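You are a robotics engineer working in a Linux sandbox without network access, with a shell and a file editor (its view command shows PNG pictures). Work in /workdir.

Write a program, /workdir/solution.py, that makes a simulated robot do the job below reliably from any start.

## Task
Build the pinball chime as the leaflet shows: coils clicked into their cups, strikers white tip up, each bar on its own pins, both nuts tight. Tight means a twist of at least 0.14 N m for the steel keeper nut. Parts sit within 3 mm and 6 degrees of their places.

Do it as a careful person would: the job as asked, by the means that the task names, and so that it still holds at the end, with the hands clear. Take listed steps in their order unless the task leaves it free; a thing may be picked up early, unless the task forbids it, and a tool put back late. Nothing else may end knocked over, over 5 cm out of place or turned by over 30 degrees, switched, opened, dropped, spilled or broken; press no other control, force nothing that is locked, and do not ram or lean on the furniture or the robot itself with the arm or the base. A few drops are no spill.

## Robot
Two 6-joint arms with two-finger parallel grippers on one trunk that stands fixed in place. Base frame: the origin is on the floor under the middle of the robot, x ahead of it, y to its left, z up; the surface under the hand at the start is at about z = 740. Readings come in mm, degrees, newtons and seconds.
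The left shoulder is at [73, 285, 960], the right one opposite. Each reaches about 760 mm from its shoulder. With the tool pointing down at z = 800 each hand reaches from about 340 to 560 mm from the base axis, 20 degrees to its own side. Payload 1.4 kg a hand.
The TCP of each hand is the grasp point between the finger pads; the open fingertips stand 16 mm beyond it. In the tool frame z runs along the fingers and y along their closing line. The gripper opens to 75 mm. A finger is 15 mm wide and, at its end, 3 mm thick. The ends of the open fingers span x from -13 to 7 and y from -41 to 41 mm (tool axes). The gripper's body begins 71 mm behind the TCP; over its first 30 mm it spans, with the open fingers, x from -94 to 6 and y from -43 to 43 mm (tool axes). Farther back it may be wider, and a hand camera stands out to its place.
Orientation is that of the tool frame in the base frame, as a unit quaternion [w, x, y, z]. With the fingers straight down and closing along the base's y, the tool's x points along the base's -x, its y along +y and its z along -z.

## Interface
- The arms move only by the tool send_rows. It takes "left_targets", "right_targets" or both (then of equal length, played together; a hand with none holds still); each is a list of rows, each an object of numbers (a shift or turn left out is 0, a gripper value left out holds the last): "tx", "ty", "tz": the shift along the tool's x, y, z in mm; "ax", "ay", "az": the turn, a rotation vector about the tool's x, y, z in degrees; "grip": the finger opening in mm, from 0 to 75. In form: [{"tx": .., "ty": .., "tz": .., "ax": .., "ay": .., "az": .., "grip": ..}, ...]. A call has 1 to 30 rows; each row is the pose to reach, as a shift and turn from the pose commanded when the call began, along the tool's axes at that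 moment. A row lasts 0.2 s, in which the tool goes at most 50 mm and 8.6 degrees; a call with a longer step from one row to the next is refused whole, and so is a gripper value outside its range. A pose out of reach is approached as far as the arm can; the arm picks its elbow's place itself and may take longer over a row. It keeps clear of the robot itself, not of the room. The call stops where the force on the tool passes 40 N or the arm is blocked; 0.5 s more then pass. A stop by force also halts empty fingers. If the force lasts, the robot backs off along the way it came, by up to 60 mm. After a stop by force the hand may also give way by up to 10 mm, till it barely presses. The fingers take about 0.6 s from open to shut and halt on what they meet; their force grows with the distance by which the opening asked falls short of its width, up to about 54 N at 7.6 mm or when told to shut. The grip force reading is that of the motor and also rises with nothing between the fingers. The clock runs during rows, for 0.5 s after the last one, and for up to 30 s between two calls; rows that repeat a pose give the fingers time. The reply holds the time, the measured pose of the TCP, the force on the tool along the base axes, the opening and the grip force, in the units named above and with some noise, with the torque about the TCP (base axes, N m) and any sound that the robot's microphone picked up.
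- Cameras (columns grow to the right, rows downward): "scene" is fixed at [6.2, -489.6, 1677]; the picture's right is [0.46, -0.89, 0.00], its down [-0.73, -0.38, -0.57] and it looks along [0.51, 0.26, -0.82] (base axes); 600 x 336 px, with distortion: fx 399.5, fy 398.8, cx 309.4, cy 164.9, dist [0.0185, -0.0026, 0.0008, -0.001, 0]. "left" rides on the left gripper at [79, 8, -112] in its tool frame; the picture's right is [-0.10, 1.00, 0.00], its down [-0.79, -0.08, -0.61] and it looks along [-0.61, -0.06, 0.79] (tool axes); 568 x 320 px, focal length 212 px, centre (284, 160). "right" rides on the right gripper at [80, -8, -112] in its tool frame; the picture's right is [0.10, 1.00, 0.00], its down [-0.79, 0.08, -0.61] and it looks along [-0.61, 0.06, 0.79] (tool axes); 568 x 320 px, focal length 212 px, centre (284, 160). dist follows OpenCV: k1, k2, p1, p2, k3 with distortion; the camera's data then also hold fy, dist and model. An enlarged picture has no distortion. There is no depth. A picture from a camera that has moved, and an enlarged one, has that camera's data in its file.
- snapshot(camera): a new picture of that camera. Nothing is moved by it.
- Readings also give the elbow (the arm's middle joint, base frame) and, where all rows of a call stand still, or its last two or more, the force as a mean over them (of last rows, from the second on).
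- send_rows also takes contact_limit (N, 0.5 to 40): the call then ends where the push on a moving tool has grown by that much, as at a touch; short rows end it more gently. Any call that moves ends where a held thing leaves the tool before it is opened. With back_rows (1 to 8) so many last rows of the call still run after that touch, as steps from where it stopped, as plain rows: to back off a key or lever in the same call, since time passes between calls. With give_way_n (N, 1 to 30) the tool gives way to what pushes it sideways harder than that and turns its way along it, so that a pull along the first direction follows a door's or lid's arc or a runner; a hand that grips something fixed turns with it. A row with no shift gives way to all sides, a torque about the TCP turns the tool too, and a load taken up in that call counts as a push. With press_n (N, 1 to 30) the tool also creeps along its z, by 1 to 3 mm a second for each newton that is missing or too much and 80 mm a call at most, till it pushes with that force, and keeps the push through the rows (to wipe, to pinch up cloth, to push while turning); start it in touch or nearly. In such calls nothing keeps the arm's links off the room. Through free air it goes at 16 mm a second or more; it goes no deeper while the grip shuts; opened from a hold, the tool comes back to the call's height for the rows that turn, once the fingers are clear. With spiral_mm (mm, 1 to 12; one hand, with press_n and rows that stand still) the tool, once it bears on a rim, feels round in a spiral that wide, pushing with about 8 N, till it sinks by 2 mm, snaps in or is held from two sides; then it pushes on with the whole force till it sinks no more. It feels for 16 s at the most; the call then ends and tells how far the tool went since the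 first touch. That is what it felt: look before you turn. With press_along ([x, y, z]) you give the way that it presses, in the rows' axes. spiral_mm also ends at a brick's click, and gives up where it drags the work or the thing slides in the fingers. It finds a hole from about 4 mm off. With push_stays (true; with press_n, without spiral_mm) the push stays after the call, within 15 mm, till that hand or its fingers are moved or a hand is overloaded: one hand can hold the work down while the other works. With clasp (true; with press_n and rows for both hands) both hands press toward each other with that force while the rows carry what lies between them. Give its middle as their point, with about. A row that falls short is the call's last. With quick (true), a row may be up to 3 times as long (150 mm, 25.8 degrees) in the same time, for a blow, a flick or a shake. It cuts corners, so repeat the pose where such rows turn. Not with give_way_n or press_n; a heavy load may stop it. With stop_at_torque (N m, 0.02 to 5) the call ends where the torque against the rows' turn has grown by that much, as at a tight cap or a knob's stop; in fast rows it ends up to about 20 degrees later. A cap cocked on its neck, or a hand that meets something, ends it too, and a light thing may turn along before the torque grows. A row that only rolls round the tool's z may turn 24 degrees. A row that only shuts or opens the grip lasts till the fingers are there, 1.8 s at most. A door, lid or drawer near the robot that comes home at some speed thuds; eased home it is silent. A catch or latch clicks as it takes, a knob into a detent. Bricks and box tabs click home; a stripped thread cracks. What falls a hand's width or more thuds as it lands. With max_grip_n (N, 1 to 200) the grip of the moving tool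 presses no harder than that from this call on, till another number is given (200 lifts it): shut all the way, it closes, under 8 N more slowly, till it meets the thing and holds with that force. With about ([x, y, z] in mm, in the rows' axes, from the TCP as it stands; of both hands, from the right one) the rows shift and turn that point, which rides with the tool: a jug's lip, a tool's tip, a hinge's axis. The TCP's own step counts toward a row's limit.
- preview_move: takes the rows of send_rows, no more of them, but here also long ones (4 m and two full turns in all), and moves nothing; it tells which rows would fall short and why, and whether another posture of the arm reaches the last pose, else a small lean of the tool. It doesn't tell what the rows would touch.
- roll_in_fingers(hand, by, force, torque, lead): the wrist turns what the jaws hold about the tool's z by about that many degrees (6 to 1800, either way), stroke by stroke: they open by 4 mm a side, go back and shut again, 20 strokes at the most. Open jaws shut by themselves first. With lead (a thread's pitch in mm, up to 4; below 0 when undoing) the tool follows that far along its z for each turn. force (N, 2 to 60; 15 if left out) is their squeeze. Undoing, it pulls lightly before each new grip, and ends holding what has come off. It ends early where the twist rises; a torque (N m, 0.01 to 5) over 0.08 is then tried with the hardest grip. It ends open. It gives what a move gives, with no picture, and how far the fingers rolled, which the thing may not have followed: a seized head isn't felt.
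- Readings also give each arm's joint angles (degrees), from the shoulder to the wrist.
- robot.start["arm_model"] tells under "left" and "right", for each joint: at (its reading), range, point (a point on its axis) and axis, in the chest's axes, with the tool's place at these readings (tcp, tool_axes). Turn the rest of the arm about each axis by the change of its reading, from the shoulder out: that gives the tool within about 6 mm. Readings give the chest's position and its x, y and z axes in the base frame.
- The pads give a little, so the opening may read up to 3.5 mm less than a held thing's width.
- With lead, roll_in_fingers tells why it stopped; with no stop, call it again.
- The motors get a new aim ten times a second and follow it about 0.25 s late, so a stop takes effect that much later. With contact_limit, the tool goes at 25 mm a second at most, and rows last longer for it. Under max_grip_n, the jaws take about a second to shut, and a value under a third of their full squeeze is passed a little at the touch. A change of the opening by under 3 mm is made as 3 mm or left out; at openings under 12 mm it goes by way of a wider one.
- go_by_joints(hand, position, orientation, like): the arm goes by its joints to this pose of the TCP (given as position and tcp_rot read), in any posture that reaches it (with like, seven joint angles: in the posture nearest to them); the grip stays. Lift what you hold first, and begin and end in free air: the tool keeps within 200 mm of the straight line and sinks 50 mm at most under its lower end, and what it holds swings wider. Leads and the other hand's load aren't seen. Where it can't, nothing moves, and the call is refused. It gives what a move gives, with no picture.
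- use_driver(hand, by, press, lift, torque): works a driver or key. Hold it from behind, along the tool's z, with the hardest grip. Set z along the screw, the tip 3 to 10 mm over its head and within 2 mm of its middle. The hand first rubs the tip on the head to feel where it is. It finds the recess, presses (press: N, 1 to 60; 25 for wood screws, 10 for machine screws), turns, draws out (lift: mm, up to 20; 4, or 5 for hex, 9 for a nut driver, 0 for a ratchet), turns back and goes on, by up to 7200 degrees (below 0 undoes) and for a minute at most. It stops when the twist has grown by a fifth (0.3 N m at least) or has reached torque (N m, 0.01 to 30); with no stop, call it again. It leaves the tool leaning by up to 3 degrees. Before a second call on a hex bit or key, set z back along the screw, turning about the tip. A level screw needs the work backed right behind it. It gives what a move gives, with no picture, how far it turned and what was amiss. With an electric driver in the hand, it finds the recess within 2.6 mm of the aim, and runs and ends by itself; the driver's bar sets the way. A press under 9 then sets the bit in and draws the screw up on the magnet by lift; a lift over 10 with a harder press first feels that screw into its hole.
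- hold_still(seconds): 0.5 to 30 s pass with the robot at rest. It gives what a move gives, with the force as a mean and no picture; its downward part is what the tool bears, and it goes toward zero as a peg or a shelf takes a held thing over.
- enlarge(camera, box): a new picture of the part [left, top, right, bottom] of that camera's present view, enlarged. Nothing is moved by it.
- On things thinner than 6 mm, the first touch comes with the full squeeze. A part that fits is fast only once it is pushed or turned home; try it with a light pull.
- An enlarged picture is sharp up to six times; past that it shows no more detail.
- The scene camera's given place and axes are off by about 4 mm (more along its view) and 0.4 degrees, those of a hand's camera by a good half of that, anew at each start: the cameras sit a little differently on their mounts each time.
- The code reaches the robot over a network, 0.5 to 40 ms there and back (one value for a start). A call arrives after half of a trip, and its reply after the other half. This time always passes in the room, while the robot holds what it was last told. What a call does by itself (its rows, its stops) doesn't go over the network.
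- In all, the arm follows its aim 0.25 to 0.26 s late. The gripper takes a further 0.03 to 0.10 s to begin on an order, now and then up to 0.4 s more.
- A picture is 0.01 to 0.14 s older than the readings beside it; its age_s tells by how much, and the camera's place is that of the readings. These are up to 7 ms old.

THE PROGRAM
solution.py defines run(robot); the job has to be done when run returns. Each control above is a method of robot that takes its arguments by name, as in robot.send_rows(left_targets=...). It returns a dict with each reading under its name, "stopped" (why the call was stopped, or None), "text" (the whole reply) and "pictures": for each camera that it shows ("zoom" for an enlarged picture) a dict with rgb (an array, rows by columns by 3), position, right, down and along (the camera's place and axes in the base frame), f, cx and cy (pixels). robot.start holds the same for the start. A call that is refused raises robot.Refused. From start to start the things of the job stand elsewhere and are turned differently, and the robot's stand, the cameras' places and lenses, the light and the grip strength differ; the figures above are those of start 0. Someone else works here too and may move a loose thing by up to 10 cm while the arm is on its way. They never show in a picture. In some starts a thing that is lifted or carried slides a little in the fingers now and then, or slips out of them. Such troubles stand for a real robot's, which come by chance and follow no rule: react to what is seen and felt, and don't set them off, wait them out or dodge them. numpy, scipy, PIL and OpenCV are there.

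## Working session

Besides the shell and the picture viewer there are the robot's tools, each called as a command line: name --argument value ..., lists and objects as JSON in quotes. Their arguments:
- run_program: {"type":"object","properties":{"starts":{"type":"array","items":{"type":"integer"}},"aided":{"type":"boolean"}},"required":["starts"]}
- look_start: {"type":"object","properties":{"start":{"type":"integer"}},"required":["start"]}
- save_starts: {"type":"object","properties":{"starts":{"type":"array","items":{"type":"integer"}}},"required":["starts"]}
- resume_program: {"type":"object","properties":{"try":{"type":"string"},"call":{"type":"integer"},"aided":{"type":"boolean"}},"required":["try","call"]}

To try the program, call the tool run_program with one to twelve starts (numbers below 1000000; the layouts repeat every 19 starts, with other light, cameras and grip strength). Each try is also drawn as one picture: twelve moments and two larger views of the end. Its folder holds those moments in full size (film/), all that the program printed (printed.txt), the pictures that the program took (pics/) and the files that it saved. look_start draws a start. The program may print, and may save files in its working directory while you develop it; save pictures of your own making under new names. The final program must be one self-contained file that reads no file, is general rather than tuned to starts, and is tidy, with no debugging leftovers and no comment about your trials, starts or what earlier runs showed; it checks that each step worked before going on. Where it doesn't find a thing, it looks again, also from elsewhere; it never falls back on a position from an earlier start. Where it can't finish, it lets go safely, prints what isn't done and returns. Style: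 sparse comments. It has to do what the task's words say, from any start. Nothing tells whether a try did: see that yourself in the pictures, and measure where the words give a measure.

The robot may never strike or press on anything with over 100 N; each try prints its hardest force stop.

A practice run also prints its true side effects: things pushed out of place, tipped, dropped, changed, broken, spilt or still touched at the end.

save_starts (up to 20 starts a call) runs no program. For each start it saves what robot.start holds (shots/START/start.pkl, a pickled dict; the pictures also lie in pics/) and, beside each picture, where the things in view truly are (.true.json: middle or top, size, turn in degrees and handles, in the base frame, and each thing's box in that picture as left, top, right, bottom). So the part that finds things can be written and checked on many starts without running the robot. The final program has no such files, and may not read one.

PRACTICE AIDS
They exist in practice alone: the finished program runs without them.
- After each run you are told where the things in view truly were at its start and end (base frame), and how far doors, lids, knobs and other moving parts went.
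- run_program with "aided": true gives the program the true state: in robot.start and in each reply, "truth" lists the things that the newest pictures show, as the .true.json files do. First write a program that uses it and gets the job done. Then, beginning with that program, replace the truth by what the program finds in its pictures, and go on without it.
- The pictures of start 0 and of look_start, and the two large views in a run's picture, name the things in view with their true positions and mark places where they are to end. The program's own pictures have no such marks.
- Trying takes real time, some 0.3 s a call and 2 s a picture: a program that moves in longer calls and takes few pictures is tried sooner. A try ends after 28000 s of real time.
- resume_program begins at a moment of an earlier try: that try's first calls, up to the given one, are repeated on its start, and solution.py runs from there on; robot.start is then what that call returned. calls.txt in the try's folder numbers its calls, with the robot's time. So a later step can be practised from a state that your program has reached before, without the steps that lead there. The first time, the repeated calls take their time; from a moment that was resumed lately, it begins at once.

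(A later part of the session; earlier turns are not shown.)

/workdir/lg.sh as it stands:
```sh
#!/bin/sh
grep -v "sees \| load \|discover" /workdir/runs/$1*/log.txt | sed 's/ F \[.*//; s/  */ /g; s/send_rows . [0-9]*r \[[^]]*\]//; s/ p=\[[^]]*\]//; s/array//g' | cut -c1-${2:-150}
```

```bash
cd /workdir && cat hook.py e12.py p1.py q2.py q5.py; ls; ls runs | tail -12; nproc
```

```text
# ---- development hooks
import pickle as _pk, time as _tm, traceback as _tb, os as _os, functools as _ft
np.set_printoptions(precision=2,suppress=True,linewidth=220)
_LOG=open('log.txt','w')
def say(*a,both=False):
    print(*a,file=_LOG,flush=True)
    if both: print(*a)
_T={};_T0=_tm.time()
_SEEN={}
def _watch(s,r):
    for t in r.get('truth') or []:
        c=np.array(t['centre']);old=_SEEN.setdefault(t['name'],[]);v=np.r_[c,t['tilt']*.5]
        if old and min(norm(v-o) for o in old)>5 and 'B' in globals() and not any(a.load and a.load.kind in t['name'] and norm(a.read[:3,3]-c)<110 for a in B.arms):
            say(f'  #{s.n} TRUTH',t['name'],c,t['yaw'],t['tilt']);old.append(v)
        if not old: old.append(v)
class Rec:
    def __init__(s,robot,verbose=1):
        s._r=robot;s.start=robot.start;s.Refused=robot.Refused;s.n=0;s.verbose=verbose;s.truth=robot.start.get('truth',[]);_watch(s,robot.start) if 'B' not in globals() else 0;globals()['REC']=s
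    def __getattr__(s,name):
        f=getattr(s._r,name)
        def g(**k):
            t0=_tm.time();r=f(**k);_T[name]=_T.get(name,0)+_tm.time()-t0;s.n+=1;s.keys=list(r);s.truth=r.get('truth') or s.truth;_watch(s,r)
            if name=='hold_still': say(f'   #{s.n} wait')
            elif name not in('snapshot','enlarge'):
                known=('left_','right_','chest ','time_s','stops so far')
                extra=[l for l in r['text'].split('\n') if not l.startswith(known) and 'joints allow' not in l and l!=r['stopped']]
                opts={a:b for a,b in k.items() if not a.endswith('_targets') and a not in('seconds','max_grip_n','stop_at_torque')}
                h='left' if 'left_targets' in k or k.get('hand')=='left' else 'right' if 'right_targets' in k or 'hand' in k else getattr(s,'h','left');s.h=h
                rows=k.get(h+'_targets');d='' if not rows else f'{len(rows)}r {np.array(list(rows[-1].values())).round(1)}'
                if extra or r['stopped'] or opts or s.verbose>1:
                    say(f'   #{s.n} t={r.get("time_s")} {name[:9]} {h[0]} {d} {opts or ""} p={r.get(h+"_position")} F={r.get(h+"_wrist_force")} M={r.get(h+"_torque")} w={r.get(h+"_grip_width")} gf={r.get(h+"_grip_force")}',r['stopped'] or '',extra or '')
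            return r
        return g
def canvas(view,S=3):
    b=view.pictures[0];k0=S*212.5/b.f if b.f<1000 else 1;W,H=b.size
    M=cv2.resize(b.rgb,(int(W*k0),int(H*k0)),interpolation=cv2.INTER_CUBIC)
    F=b.f*k0;C=(b.c+.5)*k0-.5
    for p in view.pictures[1:]:
        k=F/p.f;A=np.array([[k,0,C[0]-k*p.c[0]],[0,k,C[1]-k*p.c[1]]])
        cv2.warpAffine(p.rgb,A,M.shape[1::-1],M,flags=cv2.INTER_LINEAR,borderMode=cv2.BORDER_TRANSPARENT)
    return M,F,C
def _wrap(cls,name):
    def deco(f):
        old=getattr(cls,name)
        setattr(cls,name,lambda *a,**k:f(old,*a,**k))
    return deco
def _pose(T): return np.r_[T[:3,3],rotvec(T)]
_os.makedirs('views',exist_ok=True)
def _keep(tag,view,shape,T):
    V=dict(pics=[dict(rgb=cv2.imencode('.jpg',p.rgb,[1,95])[1],f=p.f,c=p.c,pose=p.pose) for p in view.pictures],veil=view.veil,solids=[(vars(a),b) for a,b in view.solids],shape=vars(shape),T=T)
    _pk.dump(V,open(f'views/{REC.n:04d}_{tag.replace(" ","_")}.pkl','wb'))
@_wrap(Bench,'match')
def _(old,s,arm,view,thing,T,slack):
    f=old(s,arm,view,thing,T,slack);s._fits=getattr(s,'_fits',[])+[f];return f
@_wrap(Bench,'note')
def _(old,s,arm,thing,fit):
    pre=gap(thing.T,arm.camera@fit.T) if (thing.bed or thing).place is not None else None
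    old(s,arm,thing,fit);s._noted=fit
    say(f'  #{REC.n} {arm.side[0]} sees {thing.name} {fit.score:.2f} n={fit.count} d={pre} at {_pose(thing.T)}',*(['err',arm.errors] if arm not in s.trained else []))
@_wrap(Bench,'sight')
def _(old,s,arm,view,thing):
    s._fits=[];r=old(s,arm,view,thing);f=s._noted if r else max(s._fits,key=lambda f:f.score)
    if not r: say(f'  #{REC.n} MISSED',thing.name,[(round(f.score,2),f.count) for f in s._fits])
    if not r or KEEP: _keep(thing.name,view,thing.shape,f.T)
    return r
@_wrap(Bench,'discover')
def _(old,s,arm,things,*a):
    s._fits=[];r=old(s,arm,things,*a);say(f'  #{REC.n} discover',[t.name for t in things],[f'{f.score:.2f}/{f.whole:.2f}' for f in sorted(s._fits,key=lambda f:-f.whole)[:8]],r);return r
@_wrap(Builder,'see_load')
def _(old,s,arm,view):
    h=arm.held;r=old(s,arm,view);T=inv(arm.mount)@arm.held
    f=Fit(view,arm.load.own,T,(.01,)*6,.5)
    say(f'  #{REC.n} load {arm.load.name} {r} {f.score:.2f} n={f.count} d={gap(h,arm.held)} y={apply(arm.held,(0,0,arm.load.pinch[0]))}')
    if not r or KEEP: _keep('load',view,arm.load.own,T)
    return r
@_wrap(Builder,'offset')
def _(old,s,arm,*a):
    r=old(s,arm,*a);say(f'  #{REC.n} OFFSET',_pose(r),'F',arm.wrench);return r
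@_wrap(Builder,'plan')
def _(old,s,parts,site,*a):
    t=_tm.time();r=old(s,parts,site,*a)
    say(f'#{REC.n} PLAN',parts[0].name,r and (r[0].side,r[1].T[:3,3],'tilt',round(lean_of(r[2]@pose(R=rot((180,0,0))))),r[2][:3,3]),round(_tm.time()-t,1),'s');return r
KEEP=True

import base64 as _b64,zlib as _zl
def _state(o,memo):
    if isinstance(o,(Thing,Shape,Arm,Chain,Picture,Bench)):
        if id(o) in memo: return ('ref',id(o))
        memo[id(o)]=1
        return ('obj',id(o),type(o).__name__,{k:_state(v,memo) for k,v in vars(o).items() if k not in('robot','_fits','_noted','tones','rgb')})
    if isinstance(o,list): return ('list',[_state(v,memo) for v in o])
    if isinstance(o,dict) and any(isinstance(v,Thing) for v in o.values()): return ('dict',{k:_state(v,memo) for k,v in o.items()})
    return ('raw',o)
def _build(d,memo):
    if d[0]=='ref': return memo[d[1]]
    if d[0]=='obj':
        o=memo[d[1]]=object.__new__(globals()[d[2]])
        for k,v in d[3].items(): setattr(o,k,_build(v,memo))
        return o
    if d[0]=='list': return [_build(v,memo) for v in d[1]]
    if d[0]=='dict': return {k:_build(v,memo) for k,v in d[1].items()}
    return d[1]
def checkpoint(b,tag):
    open(f'ck_{REC.n:04d}_{tag}.txt','w').write(f"CK={_b64.b64encode(_zl.compress(_pk.dumps((REC.n,_state(b,{})))))!r}\n");say('CHECKPOINT',REC.n,tag,'t',b.arms[0].state['time_s'],'real',round(_tm.time()-_T0),{k:round(v) for k,v in _T.items()})
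def begin(robot,verbose=1):
    if 'CK' not in globals():
        b=globals()['B']=Builder(Rec(robot,verbose));b.survey();checkpoint(b,'survey');return b
    r=Rec(robot,verbose);r.n,d=_pk.loads(_zl.decompress(_b64.b64decode(CK)));b=_build(d,{})
    for a in b.arms: a.robot=r
    globals()['B']=b;refresh(b)
    return b


def refresh(b):
    old=Arm.__init__;Arm.__init__=lambda *a:None
    try: n=Builder(REC)
    finally: Arm.__init__=old
    for t,u in zip(b.things,n.things):
        for k,v in vars(u).items():
            if k not in('bed','place','riders'): setattr(t,k,v)
    for a in b.arms:
        a.wait();a.tip=apply(inv(Picture(REC.snapshot(camera=a.side)['pictures'][a.side]).pose),a.read[:3,3])


@_wrap(Builder,'stray')
def _(old,s,arm,nut):
    w=arm.wrench;r=old(s,arm,nut);say(f'  #{REC.n} STRAY',r,'z',round(nut.place[2,3]-NUT_SEAT,2));return r
@_wrap(Builder,'twist')
def _(old,s,arm,nut):
    r=old(s,arm,nut);say(f'  #{REC.n} TWIST',round(r,3),arm.wrench[:3],arm.width,arm.reading('grip_force'),[t['yaw'] for t in REC.truth if 'nut' in t['name'] and norm(t['centre']-nut.T[:3,3])<20]);return r
@_wrap(Builder,'plan_strokes')
def _(old,s,nut):
    r=old(s,nut);say(f'#{REC.n} STROKES',r[0].side,r[1],r[2]-r[3]);return r
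@_wrap(Builder,'let_go')
def _(old,s,arm,seat):
    s._seat=seat;return old(s,arm,seat)
@_wrap(Builder,'miss')
def _(old,s,part,off):
    if part.bed is s.frame: say(f'  #{REC.n} RESULT',part.name,_pose(off))
    return old(s,part,off)

@_wrap(Builder,'persist')
def _(old,s,action):
    r=old(s,action)
    if isinstance(r,Part): s.fitted.append(r);checkpoint(s,r.kind);s.fitted.pop()
    return r
_print=print
def print(*a,**k):
    if 'file' in k: return _print(*a,**k)
    _print(*a);_print(f'#{REC.n} PRINT',*a,file=_LOG,flush=True)
def run(robot):
    b=begin(robot,1)
    try:
        steps=list(b.steps());n=len(b.fitted)
        if n>10: print(b.screw(b.fitted[-1]))
        b.steps=lambda:steps[n:];b.survey=lambda:0
        class W: pass
        _s=_state
        def st(o,memo):
            if o is b:
                k=vars(b).pop('steps'),vars(b).pop('survey')
                try: return _s(o,memo)
                finally: b.steps,b.survey=k
            return _s(o,memo)
        globals()['_state']=st
        b.build();b.retire();say('DONE',both=True)
    except Exception: say(_tb.format_exc());print(_tb.format_exc()[-120:])
from dev import *
import time,base64,zlib
exec(open('hook.py').read().split("import base64 as _b64")[1].split('\n',1)[1].split('def checkpoint')[0])
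def ck(f):
    g={};exec(open(glob.glob(f)[0]).read(),g);return _build(pickle.loads(zlib.decompress(base64.b64decode(g['CK'])))[1],{})
if __name__=='__main__':
    b=ck('runs/016*/ck_1125*')
    for s in b.strikers: s.drop=10
    for x,_,span in NOTES.values():
        r=b.plan(b.strikers,b.frame.T@flat(x,BACK_ROW-span/2,PLATE));print(r and (r[0].side,tilt_of(r[2])))
from p1 import *
import json
def pic(f):
    d=json.load(open(f[:-4]+'.json'));d=d.get('camera',d) if isinstance(d.get('camera'),dict) else d
    d['rgb']=cv2.imread(f)[...,::-1];return Picture(d)
def round_view(run,last,arm):
    fs=sorted(glob.glob(f'runs/{run}/pics/*.png'));i=[k for k,f in enumerate(fs) if os.path.basename(f).startswith('%03d_'%last)][0]
    return [pic(f) for f in fs[i-6:i+1]]
if __name__=='__main__':
    b=ck('runs/026_start39/ck_0073*');arm=b.arms[0]
    ps=round_view('026_start39',63,arm);print([p.f for p in ps])
    v=View(ps,arm.veil());print(arm.width, ps[-1].pose[:3,3],arm.camera[:3,3])
    print(sorted(os.listdir('runs/026_start39/pics'))[60:130:2])
from p1 import *
for s in (60,61,63,65):
    b=ck(f'runs/027_start{s}/ck_*survey*');print(s,b.frame.T[:3,3],yaw_of(b.frame.T),[a.errors.round(1) for a in b.arms])
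    site=b.frame.T@flat(-56,40-47,PLATE)
    part=b.coils[0];hand=Hand(31,45);cloud=b.cloud(part)
    for arm in b.arms:
        print('  ',arm.side,[(t,round(stance(arm,part,part.hold(t,0),site,hand,cloud,b.rise(site))[0],1),round(stance(arm,part,part.hold(t,0),part.T,hand,cloud,b.rise(part.T))[0],1)) for t in range(28,70,4)])
__pycache__
ba0.py
cal1.py
cal2.py
cal3.py
cal4.py
dev.py
e1.py
e10.py
e11.py
e12.py
e13.py
e2.py
e3.py
e4.py
e5.py
e6.py
e7.py
e8.py
e9.py
f1.py
f2.py
f3.py
hook.py
id1.py
id2.py
k2.py
kin.py
lay.py
lg.sh
mk.sh
mont.py
mos.py
p1.py
pics
q1.py
q2.py
q3.py
q4.py
q5.py
q6.py
runs
s1.py
s2.py
shots
solution.py
src
start0
t1.py
tmp
view.py
026_start39
026_start40
026_start43
026_start48
027_start58
027_start59
027_start60
027_start61
027_start63
027_start65
027_start67
027_start73
2
```

```bash
cd /workdir && cat dev.py lay.py | head -120; python3 q5.py; ls shots | head -30; cat runs/027_start58/printed.txt | tail -20; ls runs/027_start58 | head -40
```

```text
import glob,pickle,os,sys
import numpy as np,cv2
np.set_printoptions(precision=2,suppress=True,linewidth=200)
def source(upto='z'):
    return ''.join(open(f).read() for f in sorted(glob.glob('/workdir/src/*.py')) if os.path.basename(f)[0]<=upto)
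exec(compile(source(),'src','exec'))
def canvas(view,S=3):
    b=view.pictures[0];W,H=b.size
    M=cv2.resize(b.rgb,(int(W*S),int(H*S)),interpolation=cv2.INTER_CUBIC)
    F=b.f*S;C=(b.c+.5)*S-.5
    for p in view.pictures[1:]:
        k=F/p.f;A=np.array([[k,0,C[0]-k*p.c[0]],[0,k,C[1]-k*p.c[1]]])
        cv2.warpAffine(p.rgb,A,M.shape[1::-1],M,flags=cv2.INTER_LINEAR,borderMode=cv2.BORDER_TRANSPARENT)
    return M,F,C
def draw(view,items,out=None,S=3,crop=True):
    M,F,C=canvas(view,S);U=[]
    for h in view.veil: cv2.polylines(M,[np.int32(h*F+C)],True,(255,0,255),1)
    for shape,T in items:
        k,P,X,n,tone,w=view.visible(shape,T)
        if not len(k): continue
        off,st,g=view.find_edges(X,n,tone,1.0)
        near=(st*np.exp(-.5*(off/(1.3*(0.1+0.7*g[:,None])))**2)).max(1)
        uv=F*X[:,:2]/X[:,2:]+C;U.append(uv)
        for u,nn,q in zip(uv,n,near):
            t=np.array([nn[1],-nn[0]])*1.5
            cv2.line(M,tuple(np.int32((u-t)*16)),tuple(np.int32((u+t)*16)),(0,255,0) if q>.4 else (255,255,0),1,cv2.LINE_AA,4)
    if crop and U:
        U=np.vstack(U);a=np.maximum(U.min(0)-25,0).astype(int);b=(U.max(0)+25).astype(int)
        M=M[a[1]:b[1],a[0]:b[0]]
    if out: cv2.imwrite(out,M[...,::-1])
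    return M
def tile(ims,out,width=1900):
    rows=[];cur=[];w=0
    for i in ims:
        if w+i.shape[1]>width and cur: rows.append(cur);cur=[];w=0
        cur.append(i);w+=i.shape[1]+4
    rows.append(cur)
    H=sum(max(i.shape[0] for i in r)+4 for r in rows);W=max(sum(i.shape[1]+4 for i in r) for r in rows)
    M=np.zeros((H,W,3),np.uint8);y=0
    for r in rows:
        x=0
        for i in r: M[y:y+i.shape[0],x:x+i.shape[1]]=i;x+=i.shape[1]+4
        y+=max(i.shape[0] for i in r)+4
    cv2.imwrite(out,M[...,::-1])
def calibrate(build,g,free,cases,rounds=4,reach=1.5,sigma=(20,20,20,6,6,6),verbose=True):
    """cases: list of [view,T]; refines geometry g and the poses."""
    for it in range(rounds):
        sh=build(g);A=np.zeros((len(free),)*2);b=np.zeros(len(free));rs=[]
        alts=[build(dict(g,**{k:g[k]+1e-3})) for k in free]
        for c in cases:
            view,T=c[:2]
            f=Fit(view,sh,T,sigma,reach);c[1]=T=f.T
            k,P,X,n,tone,w=view.visible(sh,T)
            wd=max(reach*0.6**it/1.5,0.25)
            off,st,gr=view.find_edges(X,n,tone,2.5*wd)
            like=st*np.exp(-.5*(off/wd)**2);j=like.argmax(1);tot=like.max(1);aim=off[np.arange(len(j)),j]
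            way=np.c_[n,-np.sum(n*X[:,:2],1)/X[:,2]]@T[:3,:3]
            J=np.c_[way,np.radians(np.cross(P,way))];eye=inv(T)[:3,3]
            Jg=np.array([np.sum((a.edges(eye)[0][k]-P)*way,1)/1e-3 for a in alts]).T
            ww=tot/(tot+.25)/(0.1+.7*gr)**2
            H=J.T@(J*ww[:,None])+np.diag(1/np.array(sigma,float)**2);B=J.T@(Jg*ww[:,None])
            A+=Jg.T@(Jg*ww[:,None])-B.T@np.linalg.solve(H,B);b+=Jg.T@(ww*aim)-B.T@np.linalg.solve(H,J.T@(ww*aim))
            rs.append(f.score)
        A+=np.eye(len(free))*.3
        d=np.linalg.solve(A,b);sd=np.sqrt(np.diag(np.linalg.inv(A)))
        for k,x in zip(free,d): g[k]+=x
    if verbose: print(np.array(rs),' '.join(f'{k}={g[k]:.2f}({s:.2f})' for k,s in zip(free,sd)))
    return g
def plot(series,title='',size=(310,250)):
    W,H=size;M=np.full((H,W,3),255,np.uint8)
    X=np.concatenate([s[0] for s in series]);Y=np.concatenate([s[1] for s in series])
    x0,x1,y0,y1=X.min(),X.max()+1e-9,Y.min(),Y.max()+1e-9
    f=lambda x,y:(int(10+(x-x0)/(x1-x0)*(W-20)),int(H-20-(y-y0)/(y1-y0)*(H-40)))
    cv2.line(M,f(0,y0),f(0,y1),(200,200,200));cv2.line(M,f(x0,0),f(x1,0),(200,200,200))
    for (x,y,line),c in zip(series,[(0,0,255),(255,0,0),(0,150,0),(0,0,0)]):
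        P=[f(a,b) for a,b in zip(x,y)]
        for p in P: cv2.circle(M,p,2,c,-1)
        if line: cv2.polylines(M,[np.int32(P)],False,c,1)
    cv2.putText(M,f'{title} y {y0:.2f}..{y1:.2f}',(3,12),0,.42,(0,0,0));cv2.putText(M,f'x {x0:.2f}..{x1:.2f}',(3,H-4),0,.42,(0,0,0))
    return M
import json,pickle,numpy as np
for i in range(19):
    s=pickle.load(open(f'shots/{i}/start.pkl','rb'))
    th={}
    for c in ['scene','left','right']:
        for t in json.load(open(f'shots/{i}/pics/000_{c}.true.json'))['things']:
            th[(t['name'],tuple(t['centre']))]=t
    print(i,'cam',s['pictures']['scene']['position'],s['pictures']['scene']['along'],s['pictures']['scene']['f'],'L',s['left_position'],'R',s['right_position'],s['chest position'])
    print('   ',' | '.join(f"{k[0].replace('chime ','').replace('steel keeper ','')} {[int(x) for x in k[1]]} {int(t['yaw'])}" for k,t in sorted(th.items()) if not any(w in k[0] for w in ('coil','striker','nut'))))
    if i<1: print(s.keys())
60 [506.43 125.78 740.08] -75.7738604530297 [array([-1.3,  0.2,  0.8,  2.5, -1.7,  2.9]), array([ 1.3,  1.2, -1.7, -2.2, -0.5,  0.5])]
   left [(28, 0.7, -9.0), (32, 0.7, -9.0), (36, 0.2, -9.0), (40, -0.1, -9.0), (44, -0.0, -0.2), (48, 0.1, 1.0), (52, 0.1, 1.0), (56, 0.2, 1.0), (60, -0.4, 0.8), (64, -2.0, 0.3), (68, -3.5, -1.1)]
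   right [(28, -9.0, -9.0), (32, -9.0, 1.0), (36, -9.0, 1.0), (40, -1.3, 1.0), (44, -0.7, 1.0), (48, -0.7, 1.0), (52, -0.6, 0.9), (56, -0.5, 0.9), (60, -0.4, 0.3), (64, -2.0, -0.6), (68, -3.5, -1.4)]
61 [490.35 125.87 739.79] -76.24136758160151 [array([-0.1,  0.1, -0.2, -0.3,  1.2, -0.5]), array([ 1.8,  1. , -1.2,  0.4,  1. ,  2.8])]
   left [(28, 0.7, -9.0), (32, 0.7, -9.0), (36, 0.2, -9.0), (40, -0.1, -9.0), (44, -0.0, -9.0), (48, 0.1, -9.0), (52, 0.1, -9.0), (56, 0.2, -9.0), (60, -0.3, 0.5), (64, -1.9, 0.5), (68, -3.4, -1.0)]
   right [(28, -9.0, -9.0), (32, -9.0, -9.0), (36, -9.0, -9.0), (40, -0.6, 1.0), (44, -0.7, 1.0), (48, -0.7, 1.0), (52, -0.6, 0.9), (56, -0.5, -0.3), (60, -0.4, -0.9), (64, -2.0, -1.3), (68, -3.5, -1.0)]
63 [502.85  80.78 740.05] -84.77694307163257 [array([-0.1,  0.1,  1. ,  2.8, -0.2, -2.4]), array([-1.2,  1.3, -1.6,  1.8,  2. , -3.2])]
   left [(28, 0.7, -9.0), (32, 0.7, -9.0), (36, 0.2, -9.0), (40, -0.3, -9.0), (44, -0.3, -9.0), (48, -0.2, -9.0), (52, -0.2, 0.2), (56, -0.1, 1.0), (60, -0.4, 0.4), (64, -1.9, -0.5), (68, -3.5, -1.1)]
   right [(28, -9.0, -9.0), (32, -9.0, 1.0), (36, -0.5, 1.0), (40, -0.6, 1.0), (44, -0.6, 1.0), (48, -0.3, 1.0), (52, -0.7, 0.9), (56, -0.9, 0.9), (60, -1.1, 0.4), (64, -2.0, -0.7), (68, -3.5, -1.9)]
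65 [491.03 108.91 739.76] -79.77360150273556 [array([ 0. , -0.2,  0.6,  0.6,  1.5,  0.8]), array([ 0.3,  1. , -1.1,  2.8,  1. ,  1.1])]
   left [(28, 0.7, -9.0), (32, 0.7, -9.0), (36, 0.2, -9.0), (40, -0.2, -9.0), (44, -0.1, -9.0), (48, -0.0, 1.0), (52, 0.0, 1.0), (56, 0.1, 1.0), (60, -0.3, 0.6), (64, -1.9, -0.5), (68, -3.4, -1.2)]
   right [(28, -9.0, 1.0), (32, -9.0, 1.0), (36, -0.9, 1.0), (40, -0.4, 1.0), (44, -0.6, 1.0), (48, -0.5, 1.0), (52, -0.7, 0.9), (56, -1.1, 0.9), (60, -2.1, 0.6), (64, -2.1, -0.1), (68, -3.5, -1.0)]
0
1
10
11
12
13
14
15
16
17
18
2
3
4
5
6
7
8
9
left nut: tightened with 0.24 N m
right nut: tightened with 0.22 N m
DONE
calls.txt
ck_0073_survey.txt
ck_0116_coil.txt
ck_0159_coil.txt
ck_0196_coil.txt
ck_0246_striker.txt
ck_0286_striker.txt
ck_0339_striker.txt
ck_0380_bar.txt
ck_0426_bar.txt
ck_0471_bar.txt
ck_0526_strip.txt
ck_0578_nut.txt
ck_0747_nut.txt
film
film.png
log.txt
pics
printed.txt
solution.py
views
```

```bash
cd /workdir && ./lg.sh 027_start58 170 | head -150
```

```text
 #1 TRUTH chime striker [ 564. -175. 773.] -76.0 0
 #1 TRUTH chime striker [ 579. -235. 773.] -76.0 0
 #1 TRUTH chime coil [ 630. -159. 781.] -76.0 0
 #1 TRUTH chime coil [ 645. -221. 781.] -76.0 0
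 #1 TRUTH steel keeper nut [ 509. -225. 768.] -76.0 0
 #8 wait
 #33 wait
 #35 wait
 #37 wait
 #39 wait
 #41 wait
 #43 wait
 #50 wait
 #52 wait
CHECKPOINT 73 survey t 58.0 real 77 {'send_rows': 15, 'enlarge': 13, 'snapshot': 6, 'hold_still': 3}
#73 PLAN coil ('right', ([ 627.94, -156.85, 760.97]), 'tilt', 28, ([-0.94, 0. , 28.77])) 22.2 s
 #89 TRUTH chime coil [444. 123. 847.] -62.0 2
 #91 OFFSET [-6.63 -1.46 81.13 -0.45 2.04 0.24]
 #94 OFFSET [ 0.25 1.07 25.22 0.52 -0.5 0.01]
 #97 OFFSET [ 0.36 -1.26 8.78 -0.23 -0.02 -0.27]
 #100 OFFSET [-0.4 -0.9 9.31 -0.13 -0.07 -0.24]
 #103 OFFSET [ 0.05 -0.17 8.34 -0.09 -0.08 -0.1 ]
 #106 OFFSET [ 0.47 -0.09 5.74 -0.1 -0.14 -0.11]
 #109 OFFSET [ 0.08 0.1 1.83 -0.61 -0.05 -0.22]
 #111 t=111.1  F=[-1.1, -1.9, 16.1] M=[-0.13, 0.18, 0.04] w=31.3 gf=51.2 ['heard: snap']
 #113 TRUTH chime coil [448. 127. 766.] -62.0 0
 #116 RESULT coil [ 0.14 0.01 0.28 -0. -0.01 0. ]
CHECKPOINT 116 coil t 117.7 real 133 {'send_rows': 39, 'enlarge': 19, 'snapshot': 8, 'hold_still': 3}
#116 PLAN coil ('right', ([ 642.65, -217.63, 761.09]), 'tilt', 28, ([-0.94, 0. , 28.77])) 4.0 s
 #138 TRUTH chime coil [462. 72. 855.] -70.0 1
 #140 OFFSET [-3.51 -0.56 88.95 -0.4 1.21 0.42]
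 #143 OFFSET [-0.31 -0.53 19.17 0.09 -0.01 0.11]
 #146 OFFSET [ 0.12 0.51 9.61 0.43 0.12 -0.05]
 #149 OFFSET [-0.03 0.51 5.02 0.47 0.12 -0.1 ]
 #152 OFFSET [ 0.27 0.39 1.54 0.08 0.03 -0.24]
 #154 t=163.3  F=[-1.7, -2.7, 15.3] M=[-0.08, 0.21, 0.04] w=31.0 gf=50.9 ['heard: snap']
 #156 TRUTH chime coil [465. 73. 766.] -71.0 0
 #159 RESULT coil [ 0.19 0.06 0.22 0.01 -0.01 0. ]
CHECKPOINT 159 coil t 169.9 real 166 {'send_rows': 59, 'enlarge': 24, 'snapshot': 10, 'hold_still': 3}
#159 PLAN coil ('right', ([611.12, -93.76, 760.54]), 'tilt', 32, ([-1.06, 0. , 28.7 ])) 2.2 s
 #175 TRUTH chime coil [478. 17. 856.] -79.0 1
 #177 OFFSET [-5.35 -1.87 89.87 -0.3 1.16 0.18]
 #180 OFFSET [ 0.88 -0.34 20.95 0.09 -0.09 -0.27]
 #183 OFFSET [-0.19 -0.1 9.15 0.01 0.33 0.1 ]
 #186 OFFSET [-0.16 0.11 4.43 0.08 0.54 0.13]
 #189 OFFSET [-0.34 0.3 1.99 0.42 0.18 0.02]
 #191 t=210.6  F=[-3.4, -2.1, 17.2] M=[0.04, 0.26, 0.06] w=31.0 gf=50.7 ['heard: snap']
 #193 TRUTH chime coil [481. 20. 766.] -79.0 0
 #196 RESULT coil [ 0.18 -0.01 0.26 0.01 0.01 -0. ]
CHECKPOINT 196 coil t 217.2 real 200 {'send_rows': 80, 'enlarge': 29, 'snapshot': 12, 'hold_still': 3}
#196 PLAN striker ('right', ([ 546.16, -112.24, 744.76]), 'tilt', 28, ([-3.76, 0. , 53.06])) 5.6 s
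 #215 TRUTH chime striker [447. 124. 858.] -59.0 1
 #217 OFFSET [-3.52 -1.19 84.05 -0.48 1.25 0.08]
 #220 OFFSET [ 0.36 0.62 53.68 -0.05 -0.49 0.17]
 #223 OFFSET [ 1.36 1.39 46.37 0.31 -0.28 0.21]
 #226 OFFSET [ 0.76 -0.85 47.12 0.26 -0.06 -0.25]
 #229 OFFSET [ 0.32 -0.92 43.94 0.16 0.44 -0.23]
 #232 OFFSET [ 1.01 -0.57 45.03 0.17 0.16 -0.21]
 #235 OFFSET [-0.69 -0.51 41.95 -0.08 0.8 -0.18]
 #238 OFFSET [-0.42 -0.31 37.84 0.01 0.94 -0.17]
 #241 OFFSET [-0.93 0.18 24.96 -0.04 1.37 -0.25]
 #243 TRUTH chime striker [448. 127. 774.] -59.0 0
 #246 RESULT striker [-0.87 0.1 1.03 -0.01 0. -0. ]
CHECKPOINT 246 striker t 271.1 real 239 {'send_rows': 102, 'enlarge': 38, 'snapshot': 12, 'hold_still': 3}
#246 PLAN striker ('right', ([ 561.38, -172.36, 745.04]), 'tilt', 24, ([-3.25, 0. , 53.31])) 4.2 s
 #267 TRUTH chime striker [462. 71. 861.] -67.0 1
 #269 OFFSET [-3.55 -0.88 87.34 -0.36 1.1 0.12]
 #272 OFFSET [ 1.71 0.78 58.7 0.35 -0.74 0.1 ]
 #275 OFFSET [-0.49 -0.16 41.84 -0.21 0.53 0.15]
 #278 OFFSET [-0.49 -0.09 38.44 -0.18 0.61 0.16]
 #281 OFFSET [-1. -0.09 29.36 -0.27 0.77 -0.09]
 #283 TRUTH chime striker [464. 73. 774.] -67.0 0
 #286 RESULT striker [-1.09 0.13 0.8 -0.01 0. -0. ]
CHECKPOINT 286 striker t 317.1 real 271 {'send_rows': 121, 'enlarge': 42, 'snapshot': 14, 'hold_still': 3}
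#286 PLAN striker ('right', ([ 577.01, -233.37, 744.64]), 'tilt', 20, ([-2.74, 0. , 53.52])) 2.0 s
 #311 TRUTH chime striker [481. 19. 863.] -90.0 2
 #313 OFFSET [-0.73 -0.41 88.54 -0.52 1.1 0.16]
 #316 OFFSET [ 0.27 -0.77 55.45 -0.13 -0.73 -0.17]
 #319 OFFSET [-1.36 1.89 44.72 0.21 0.55 0.46]
 #322 OFFSET [ 0.82 -0.7 42.96 0.26 0.5 -0.11]
 #325 OFFSET [ 0.96 -0.88 41.59 0.03 0.5 -0.42]
 #328 OFFSET [ 0.84 -0. 42.85 0.28 0.5 -0.3 ]
 #331 OFFSET [ 0.44 -0.44 38.17 0.11 0.69 -0.15]
 #334 OFFSET [-0.31 -0.47 29.05 0.03 0.92 -0.08]
 #336 TRUTH chime striker [482. 20. 774.] -90.0 0
 #339 RESULT striker [-0.01 0.47 0.58 -0.03 0.01 0. ]
CHECKPOINT 339 striker t 372.3 real 307 {'send_rows': 143, 'enlarge': 51, 'snapshot': 14, 'hold_still': 3}
#339 PLAN long bar ('left', ([444.49, 282.79, 755.49]), 'tilt', 0, ([ 0., 0., 10.])) 0.1 s
 #356 TRUTH long chime bar [434. 133. 848.] -78.0 0
 #359 OFFSET [ -8.73 -13.42 41.97 -0.99 0.42 0.47]
 #363 OFFSET [-0.3 0.8 26.05 0.26 0.28 0.34]
 #367 OFFSET [ 0.05 -0.12 16.65 0.37 -0.22 -0.12]
 #371 OFFSET [-0.53 -0.89 11.32 0.4 -0.09 -0.08]
 #375 OFFSET [-0.26 0.25 3.23 0.62 0.28 -0.04]
 #377 TRUTH long chime bar [449. 127. 808.] -78.0 0
 #380 RESULT long bar [-0.24 -1.27 2.37 -0.14 -0.03 0.04]
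CHECKPOINT 380 bar t 410.4 real 331 {'send_rows': 159, 'enlarge': 58, 'snapshot': 16, 'hold_still': 3}
#380 PLAN medium bar ('left', ([463.56, 412.96, 755.07]), 'tilt', 4, ([-0. , -0.56, 9.98])) 0.1 s
 #398 TRUTH medium chime bar [463. 76. 842.] -78.0 1
 #401 OFFSET [-3.05 -1.93 35.25 -1.12 0.47 0.02]
 #405 OFFSET [ 0.37 0.44 29.22 0.47 -0.04 -0.43]
 #409 OFFSET [ 0.51 0. 17.63 0.32 -0.1 0.42]
 #413 OFFSET [ 0.38 0. 16.64 0.41 -0.26 0.3 ]
 #417 OFFSET [ 0.48 0.07 13.57 0.51 -0.28 0.3 ]
 #421 OFFSET [-0.3 -1.24 1.94 0.29 0.34 0.19]
 #423 TRUTH medium chime bar [464. 73. 808.] -78.0 0
 #426 RESULT medium bar [-0.22 -0.95 1.53 -0.36 -0.04 0.15]
CHECKPOINT 426 bar t 450.9 real 357 {'send_rows': 175, 'enlarge': 64, 'snapshot': 18, 'hold_still': 3}
#426 PLAN short bar ('left', ([454.05, 347.82, 754.88]), 'tilt', 12, ([-0. , -1.66, 9.83])) 0.2 s
 #445 TRUTH short chime bar [482. 21. 846.] -78.0 0
 #448 OFFSET [-1.13 0.26 39.48 -0.5 -0.18 -0.06]
 #452 OFFSET [-0.94 -2.3 24.24 -0.4 0.78 0.02]
 #456 OFFSET [ 0.13 -0.43 15.15 -0.03 0.08 0.12]
 #460 OFFSET [ 0.3 -0.44 13.22 0.47 -0.18 0.14]
 #464 wait
 #466 OFFSET [ 0.33 -1.09 4.74 0.04 0.69 0.09]
 #468 TRUTH short chime bar [481. 19. 808.] -78.0 0
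 #471 RESULT short bar [ 0.07 -0.55 1.18 -0.4 -0.06 0.12]
CHECKPOINT 471 bar t 495.8 real 394 {'send_rows': 194, 'enlarge': 73, 'snapshot': 19, 'hold_still': 3}
#471 PLAN keeper strip ('left', ([307.24, 203.59, 753.26]), 'tilt', 4, ([-28.7 , 0. , 12.48])) 1.3 s
 #486 TRUTH red keeper strip [504. 84. 841.] -78.0 1
 #489 OFFSET [-1.56 -0.67 25.87 0.12 0.37 0.45]
 #493 OFFSET [ 1.13 -0.99 30.99 0.04 0.19 -0.31]
 #497 OFFSET [-0.45 1.23 16.38 0.04 -0.13 0.02]
 #501 OFFSET [-0.79 0.62 19.37 0.19 -0.35 0.26]
 #505 OFFSET [-1.1 -0.17 17.61 0. -0.25 0.27]
 #509 OFFSET [-0.26 0.74 17.4 -0.11 -0.2 0.09]
 #513 OFFSET [-0.41 0.28 18.57 -0.03 -0.29 -0.04]
 #517 OFFSET [ 0.63 0.44 13.82 0.03 -0.28 -0.13]
 #521 OFFSET [ 0.57 -0.89 4.82 -0.27 0.17 0.09]
 #523 TRUTH red keeper strip [505. 81. 815.] -78.0 0
 #526 RESULT keeper strip [ 0.37 -0.27 -0.3 -0. 0.11 0.38]
CHECKPOINT 526 strip t 544.8 real 437 {'send_rows': 218, 'enlarge': 85, 'snapshot': 21, 'hold_still': 3}
#526 PLAN nut ('left', ([ 489.74, -155.69, 761.03]), 'tilt', 36, ([-7.05, 0. , 19.21])) 4.3 s
 #550 t=575.2  F=[-1.0, 2.4, -0.2] M=[-0.07, 0.0, -0.05] w=18.8 gf=23.0 ['left hand out of reach, approached as far as the arm can: row 4 (row 4: the arm is stretched; sh
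 #551 TRUTH steel keeper nut [488. 178. 845.] 6.0 1
 #553 OFFSET [-0.53 -3.15 20.52 -0.03 1.12 -0.08]
 #556 OFFSET [ 1.05 0.36 22.83 -0.11 0.3 -0.15]
 #559 OFFSET [ 0.38 0.8 12.2 0.05 -0.14 0.04]
 #562 OFFSET [ 0.25 1.43 10.81 0.24 -0.26 -0.08]
 #565 OFFSET [ 0.09 0.12 13.14 -0.08 -0.56 -0.65]
 #568 OFFSET [ 0.42 -1.15 9.17 -0.2 -0.7 -0.59]
 #571 OFFSET [ 0.17 -0.32 4.59 0.26 -0.05 -0.29]
 #573 TRUTH steel keeper nut [485. 180. 829.] 5.0 0
 #577 wait
 #578 RESULT nut [-0.16 0.02 0.17 -0.01 0.09 0. ]
CHECKPOINT 578 nut t 600.2 real 480 {'send_rows': 244, 'enlarge': 92, 'snapshot': 23, 'hold_still': 4}
#578 STROKES left 6 180.0
 #596 TWIST 0.048 [ 4.9 -1.9 3. ] 18.3 50.9 [-177.0]
 #599 STRAY [ 3.52 -0.85 -3.37] z 6.09
```

View /workdir/runs/027_start58/film.png

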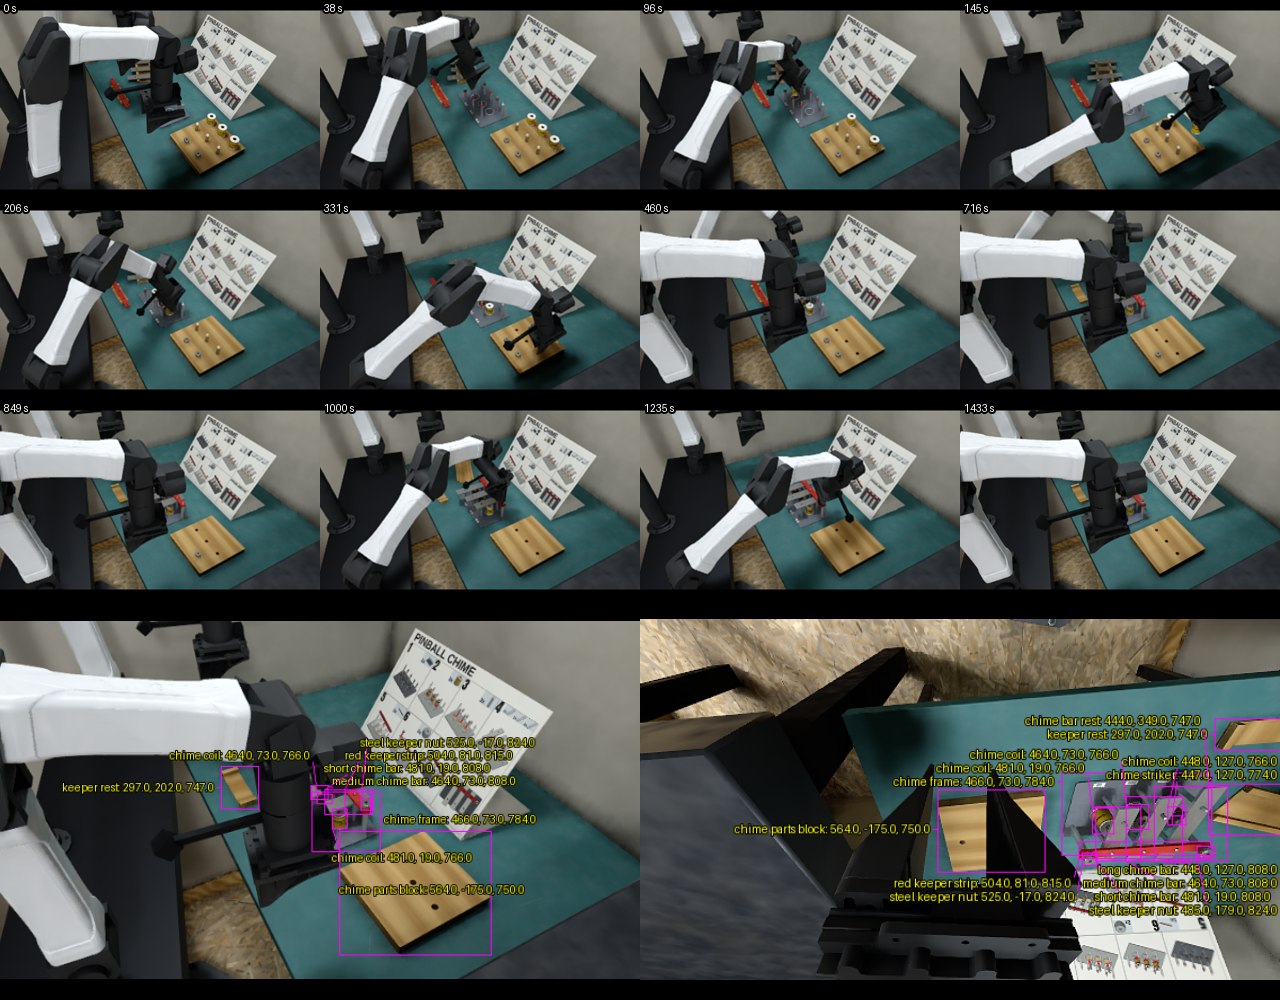

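```bash
cd /workdir && python3 lay.py | grep -v cam | cut -c1-260; ls runs/027_start58/film
```

```text
    frame [532, -278, 784] -123 | parts block [414, -511, 750] -118 | keeper rest [503, -62, 747] -34 | long bar [678, -70, 756] -124 | medium bar [752, 39, 756] -124 | red keeper strip [503, -62, 756] -124 | short bar [715, -15, 756] -124
dict_keys(['stopped', 'text', 'time_s', 'left_position', 'left_tcp_rot', 'left_wrist_force', 'left_torque', 'left_grip_width', 'left_grip_force', 'left_joint angles', 'left_elbow', 'right_position', 'right_tcp_rot', 'right_wrist_force', 'right_torque', 'right_
    bar rest [444, 349, 747] -97 | frame [466, 74, 784] -78 | keeper rest [297, 202, 747] 12 | long bar [436, 284, 756] -97 | medium bar [453, 415, 756] -97 | red keeper strip [297, 202, 756] -78 | short bar [444, 349, 756] -97
    bar rest [432, 384, 747] -48 | frame [502, 109, 784] -78 | parts block [556, -156, 750] -77 | keeper rest [332, 238, 747] 12 | long bar [476, 335, 756] -48 | medium bar [388, 433, 756] -48 | red keeper strip [332, 238, 756] -78 | short bar [432, 384, 756] 
    bar rest [541, 415, 747] -69 | frame [502, 109, 784] -78 | keeper rest [343, 300, 747] 6 | long bar [565, 353, 756] -69 | medium bar [517, 476, 756] -69 | red keeper strip [343, 300, 756] -84 | short bar [541, 415, 756] -69
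    bar rest [534, 410, 747] -54 | frame [502, 109, 784] -78 | keeper rest [340, 301, 747] 17 | long bar [573, 357, 756] -54 | medium bar [495, 464, 756] -54 | red keeper strip [340, 301, 756] -73 | short bar [534, 410, 756] -54
    bar rest [459, 416, 747] -55 | frame [487, 80, 784] -95 | parts block [536, -159, 750] -78 | keeper rest [333, 240, 747] 6 | long bar [497, 362, 756] -55 | medium bar [420, 470, 756] -55 | red keeper strip [333, 240, 756] -84 | short bar [459, 416, 756] -5
    bar rest [530, 409, 747] -55 | frame [493, 93, 784] -83 | keeper rest [329, 250, 747] 9 | long bar [568, 355, 756] -55 | medium bar [492, 463, 756] -55 | red keeper strip [329, 250, 756] -81 | short bar [530, 409, 756] -55
    bar rest [456, 393, 747] -100 | frame [495, 105, 784] -65 | parts block [546, -165, 750] -89 | keeper rest [332, 238, 747] 12 | long bar [446, 328, 756] -100 | medium bar [467, 458, 756] -100 | red keeper strip [332, 238, 756] -78 | short bar [456, 393, 75
    bar rest [472, 388, 747] -114 | frame [502, 103, 784] -80 | parts block [542, -160, 750] -85 | keeper rest [332, 238, 747] 12 | long bar [446, 328, 756] -114 | medium bar [499, 449, 756] -114 | red keeper strip [332, 238, 756] -78 | short bar [472, 388, 75
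    bar rest [485, 391, 747] -66 | frame [466, 74, 784] -78 | parts block [530, -188, 750] -99 | keeper rest [292, 229, 747] 2 | long bar [512, 331, 756] -66 | medium bar [458, 451, 756] -66 | red keeper strip [292, 229, 756] -88 | short bar [485, 391, 756] -6
    bar rest [439, 348, 747] -96 | frame [421, 25, 784] -75 | parts block [477, -230, 750] -82 | keeper rest [262, 167, 747] 12 | long bar [432, 282, 756] -96 | medium bar [445, 414, 756] -96 | red keeper strip [262, 167, 756] -78 | short bar [439, 348, 756] -
    frame [502, 109, 784] -78 | keeper rest [332, 238, 747] 12 | long bar [459, 327, 756] -100 | medium bar [481, 457, 756] -100 | red keeper strip [332, 238, 756] -78 | short bar [470, 392, 756] -100
    bar rest [472, 360, 747] -59 | frame [466, 74, 784] -78 | parts block [498, -211, 750] -104 | keeper rest [292, 232, 747] 7 | long bar [507, 303, 756] -59 | medium bar [438, 416, 756] -59 | red keeper strip [292, 232, 756] -83 | short bar [472, 360, 756] -
    bar rest [488, 412, 747] -96 | frame [481, 88, 784] -85 | keeper rest [332, 238, 747] 12 | long bar [481, 347, 756] -96 | medium bar [495, 478, 756] -96 | red keeper strip [332, 238, 756] -78 | short bar [488, 412, 756] -96
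    bar rest [474, 382, 747] -66 | frame [502, 109, 784] -78 | parts block [568, -150, 750] -90 | keeper rest [332, 238, 747] 12 | long bar [501, 322, 756] -66 | medium bar [446, 442, 756] -66 | red keeper strip [332, 238, 756] -78 | short bar [474, 382, 756] 
    bar rest [458, 398, 747] -91 | frame [483, 88, 784] -83 | keeper rest [332, 238, 747] 12 | long bar [457, 332, 756] -91 | medium bar [460, 464, 756] -91 | red keeper strip [332, 238, 756] -78 | short bar [458, 398, 756] -91
    bar rest [385, 379, 747] -64 | frame [466, 66, 784] -82 | parts block [561, -198, 750] -95 | keeper rest [297, 202, 747] 12 | long bar [414, 320, 756] -64 | medium bar [356, 439, 756] -64 | red keeper strip [297, 202, 756] -78 | short bar [385, 379, 756] -
    bar rest [464, 427, 747] -77 | frame [495, 98, 784] -79 | parts block [536, -160, 750] -78 | keeper rest [326, 254, 747] 8 | long bar [479, 363, 756] -77 | medium bar [450, 491, 756] -77 | red keeper strip [326, 254, 756] -82 | short bar [464, 427, 756] -7
    frame [466, 74, 784] -78 | parts block [501, -195, 750] -78 | keeper rest [297, 214, 747] 6 | long bar [523, 298, 756] -56 | medium bar [450, 409, 756] -56 | red keeper strip [297, 214, 756] -84 | short bar [486, 354, 756] -56
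00_0s.png
01_38s.png
02_96s.png
03_145s.png
04_206s.png
05_331s.png
06_460s.png
07_716s.png
08_849s.png
09_1000s.png
10_1235s.png
11_1433s.png
```

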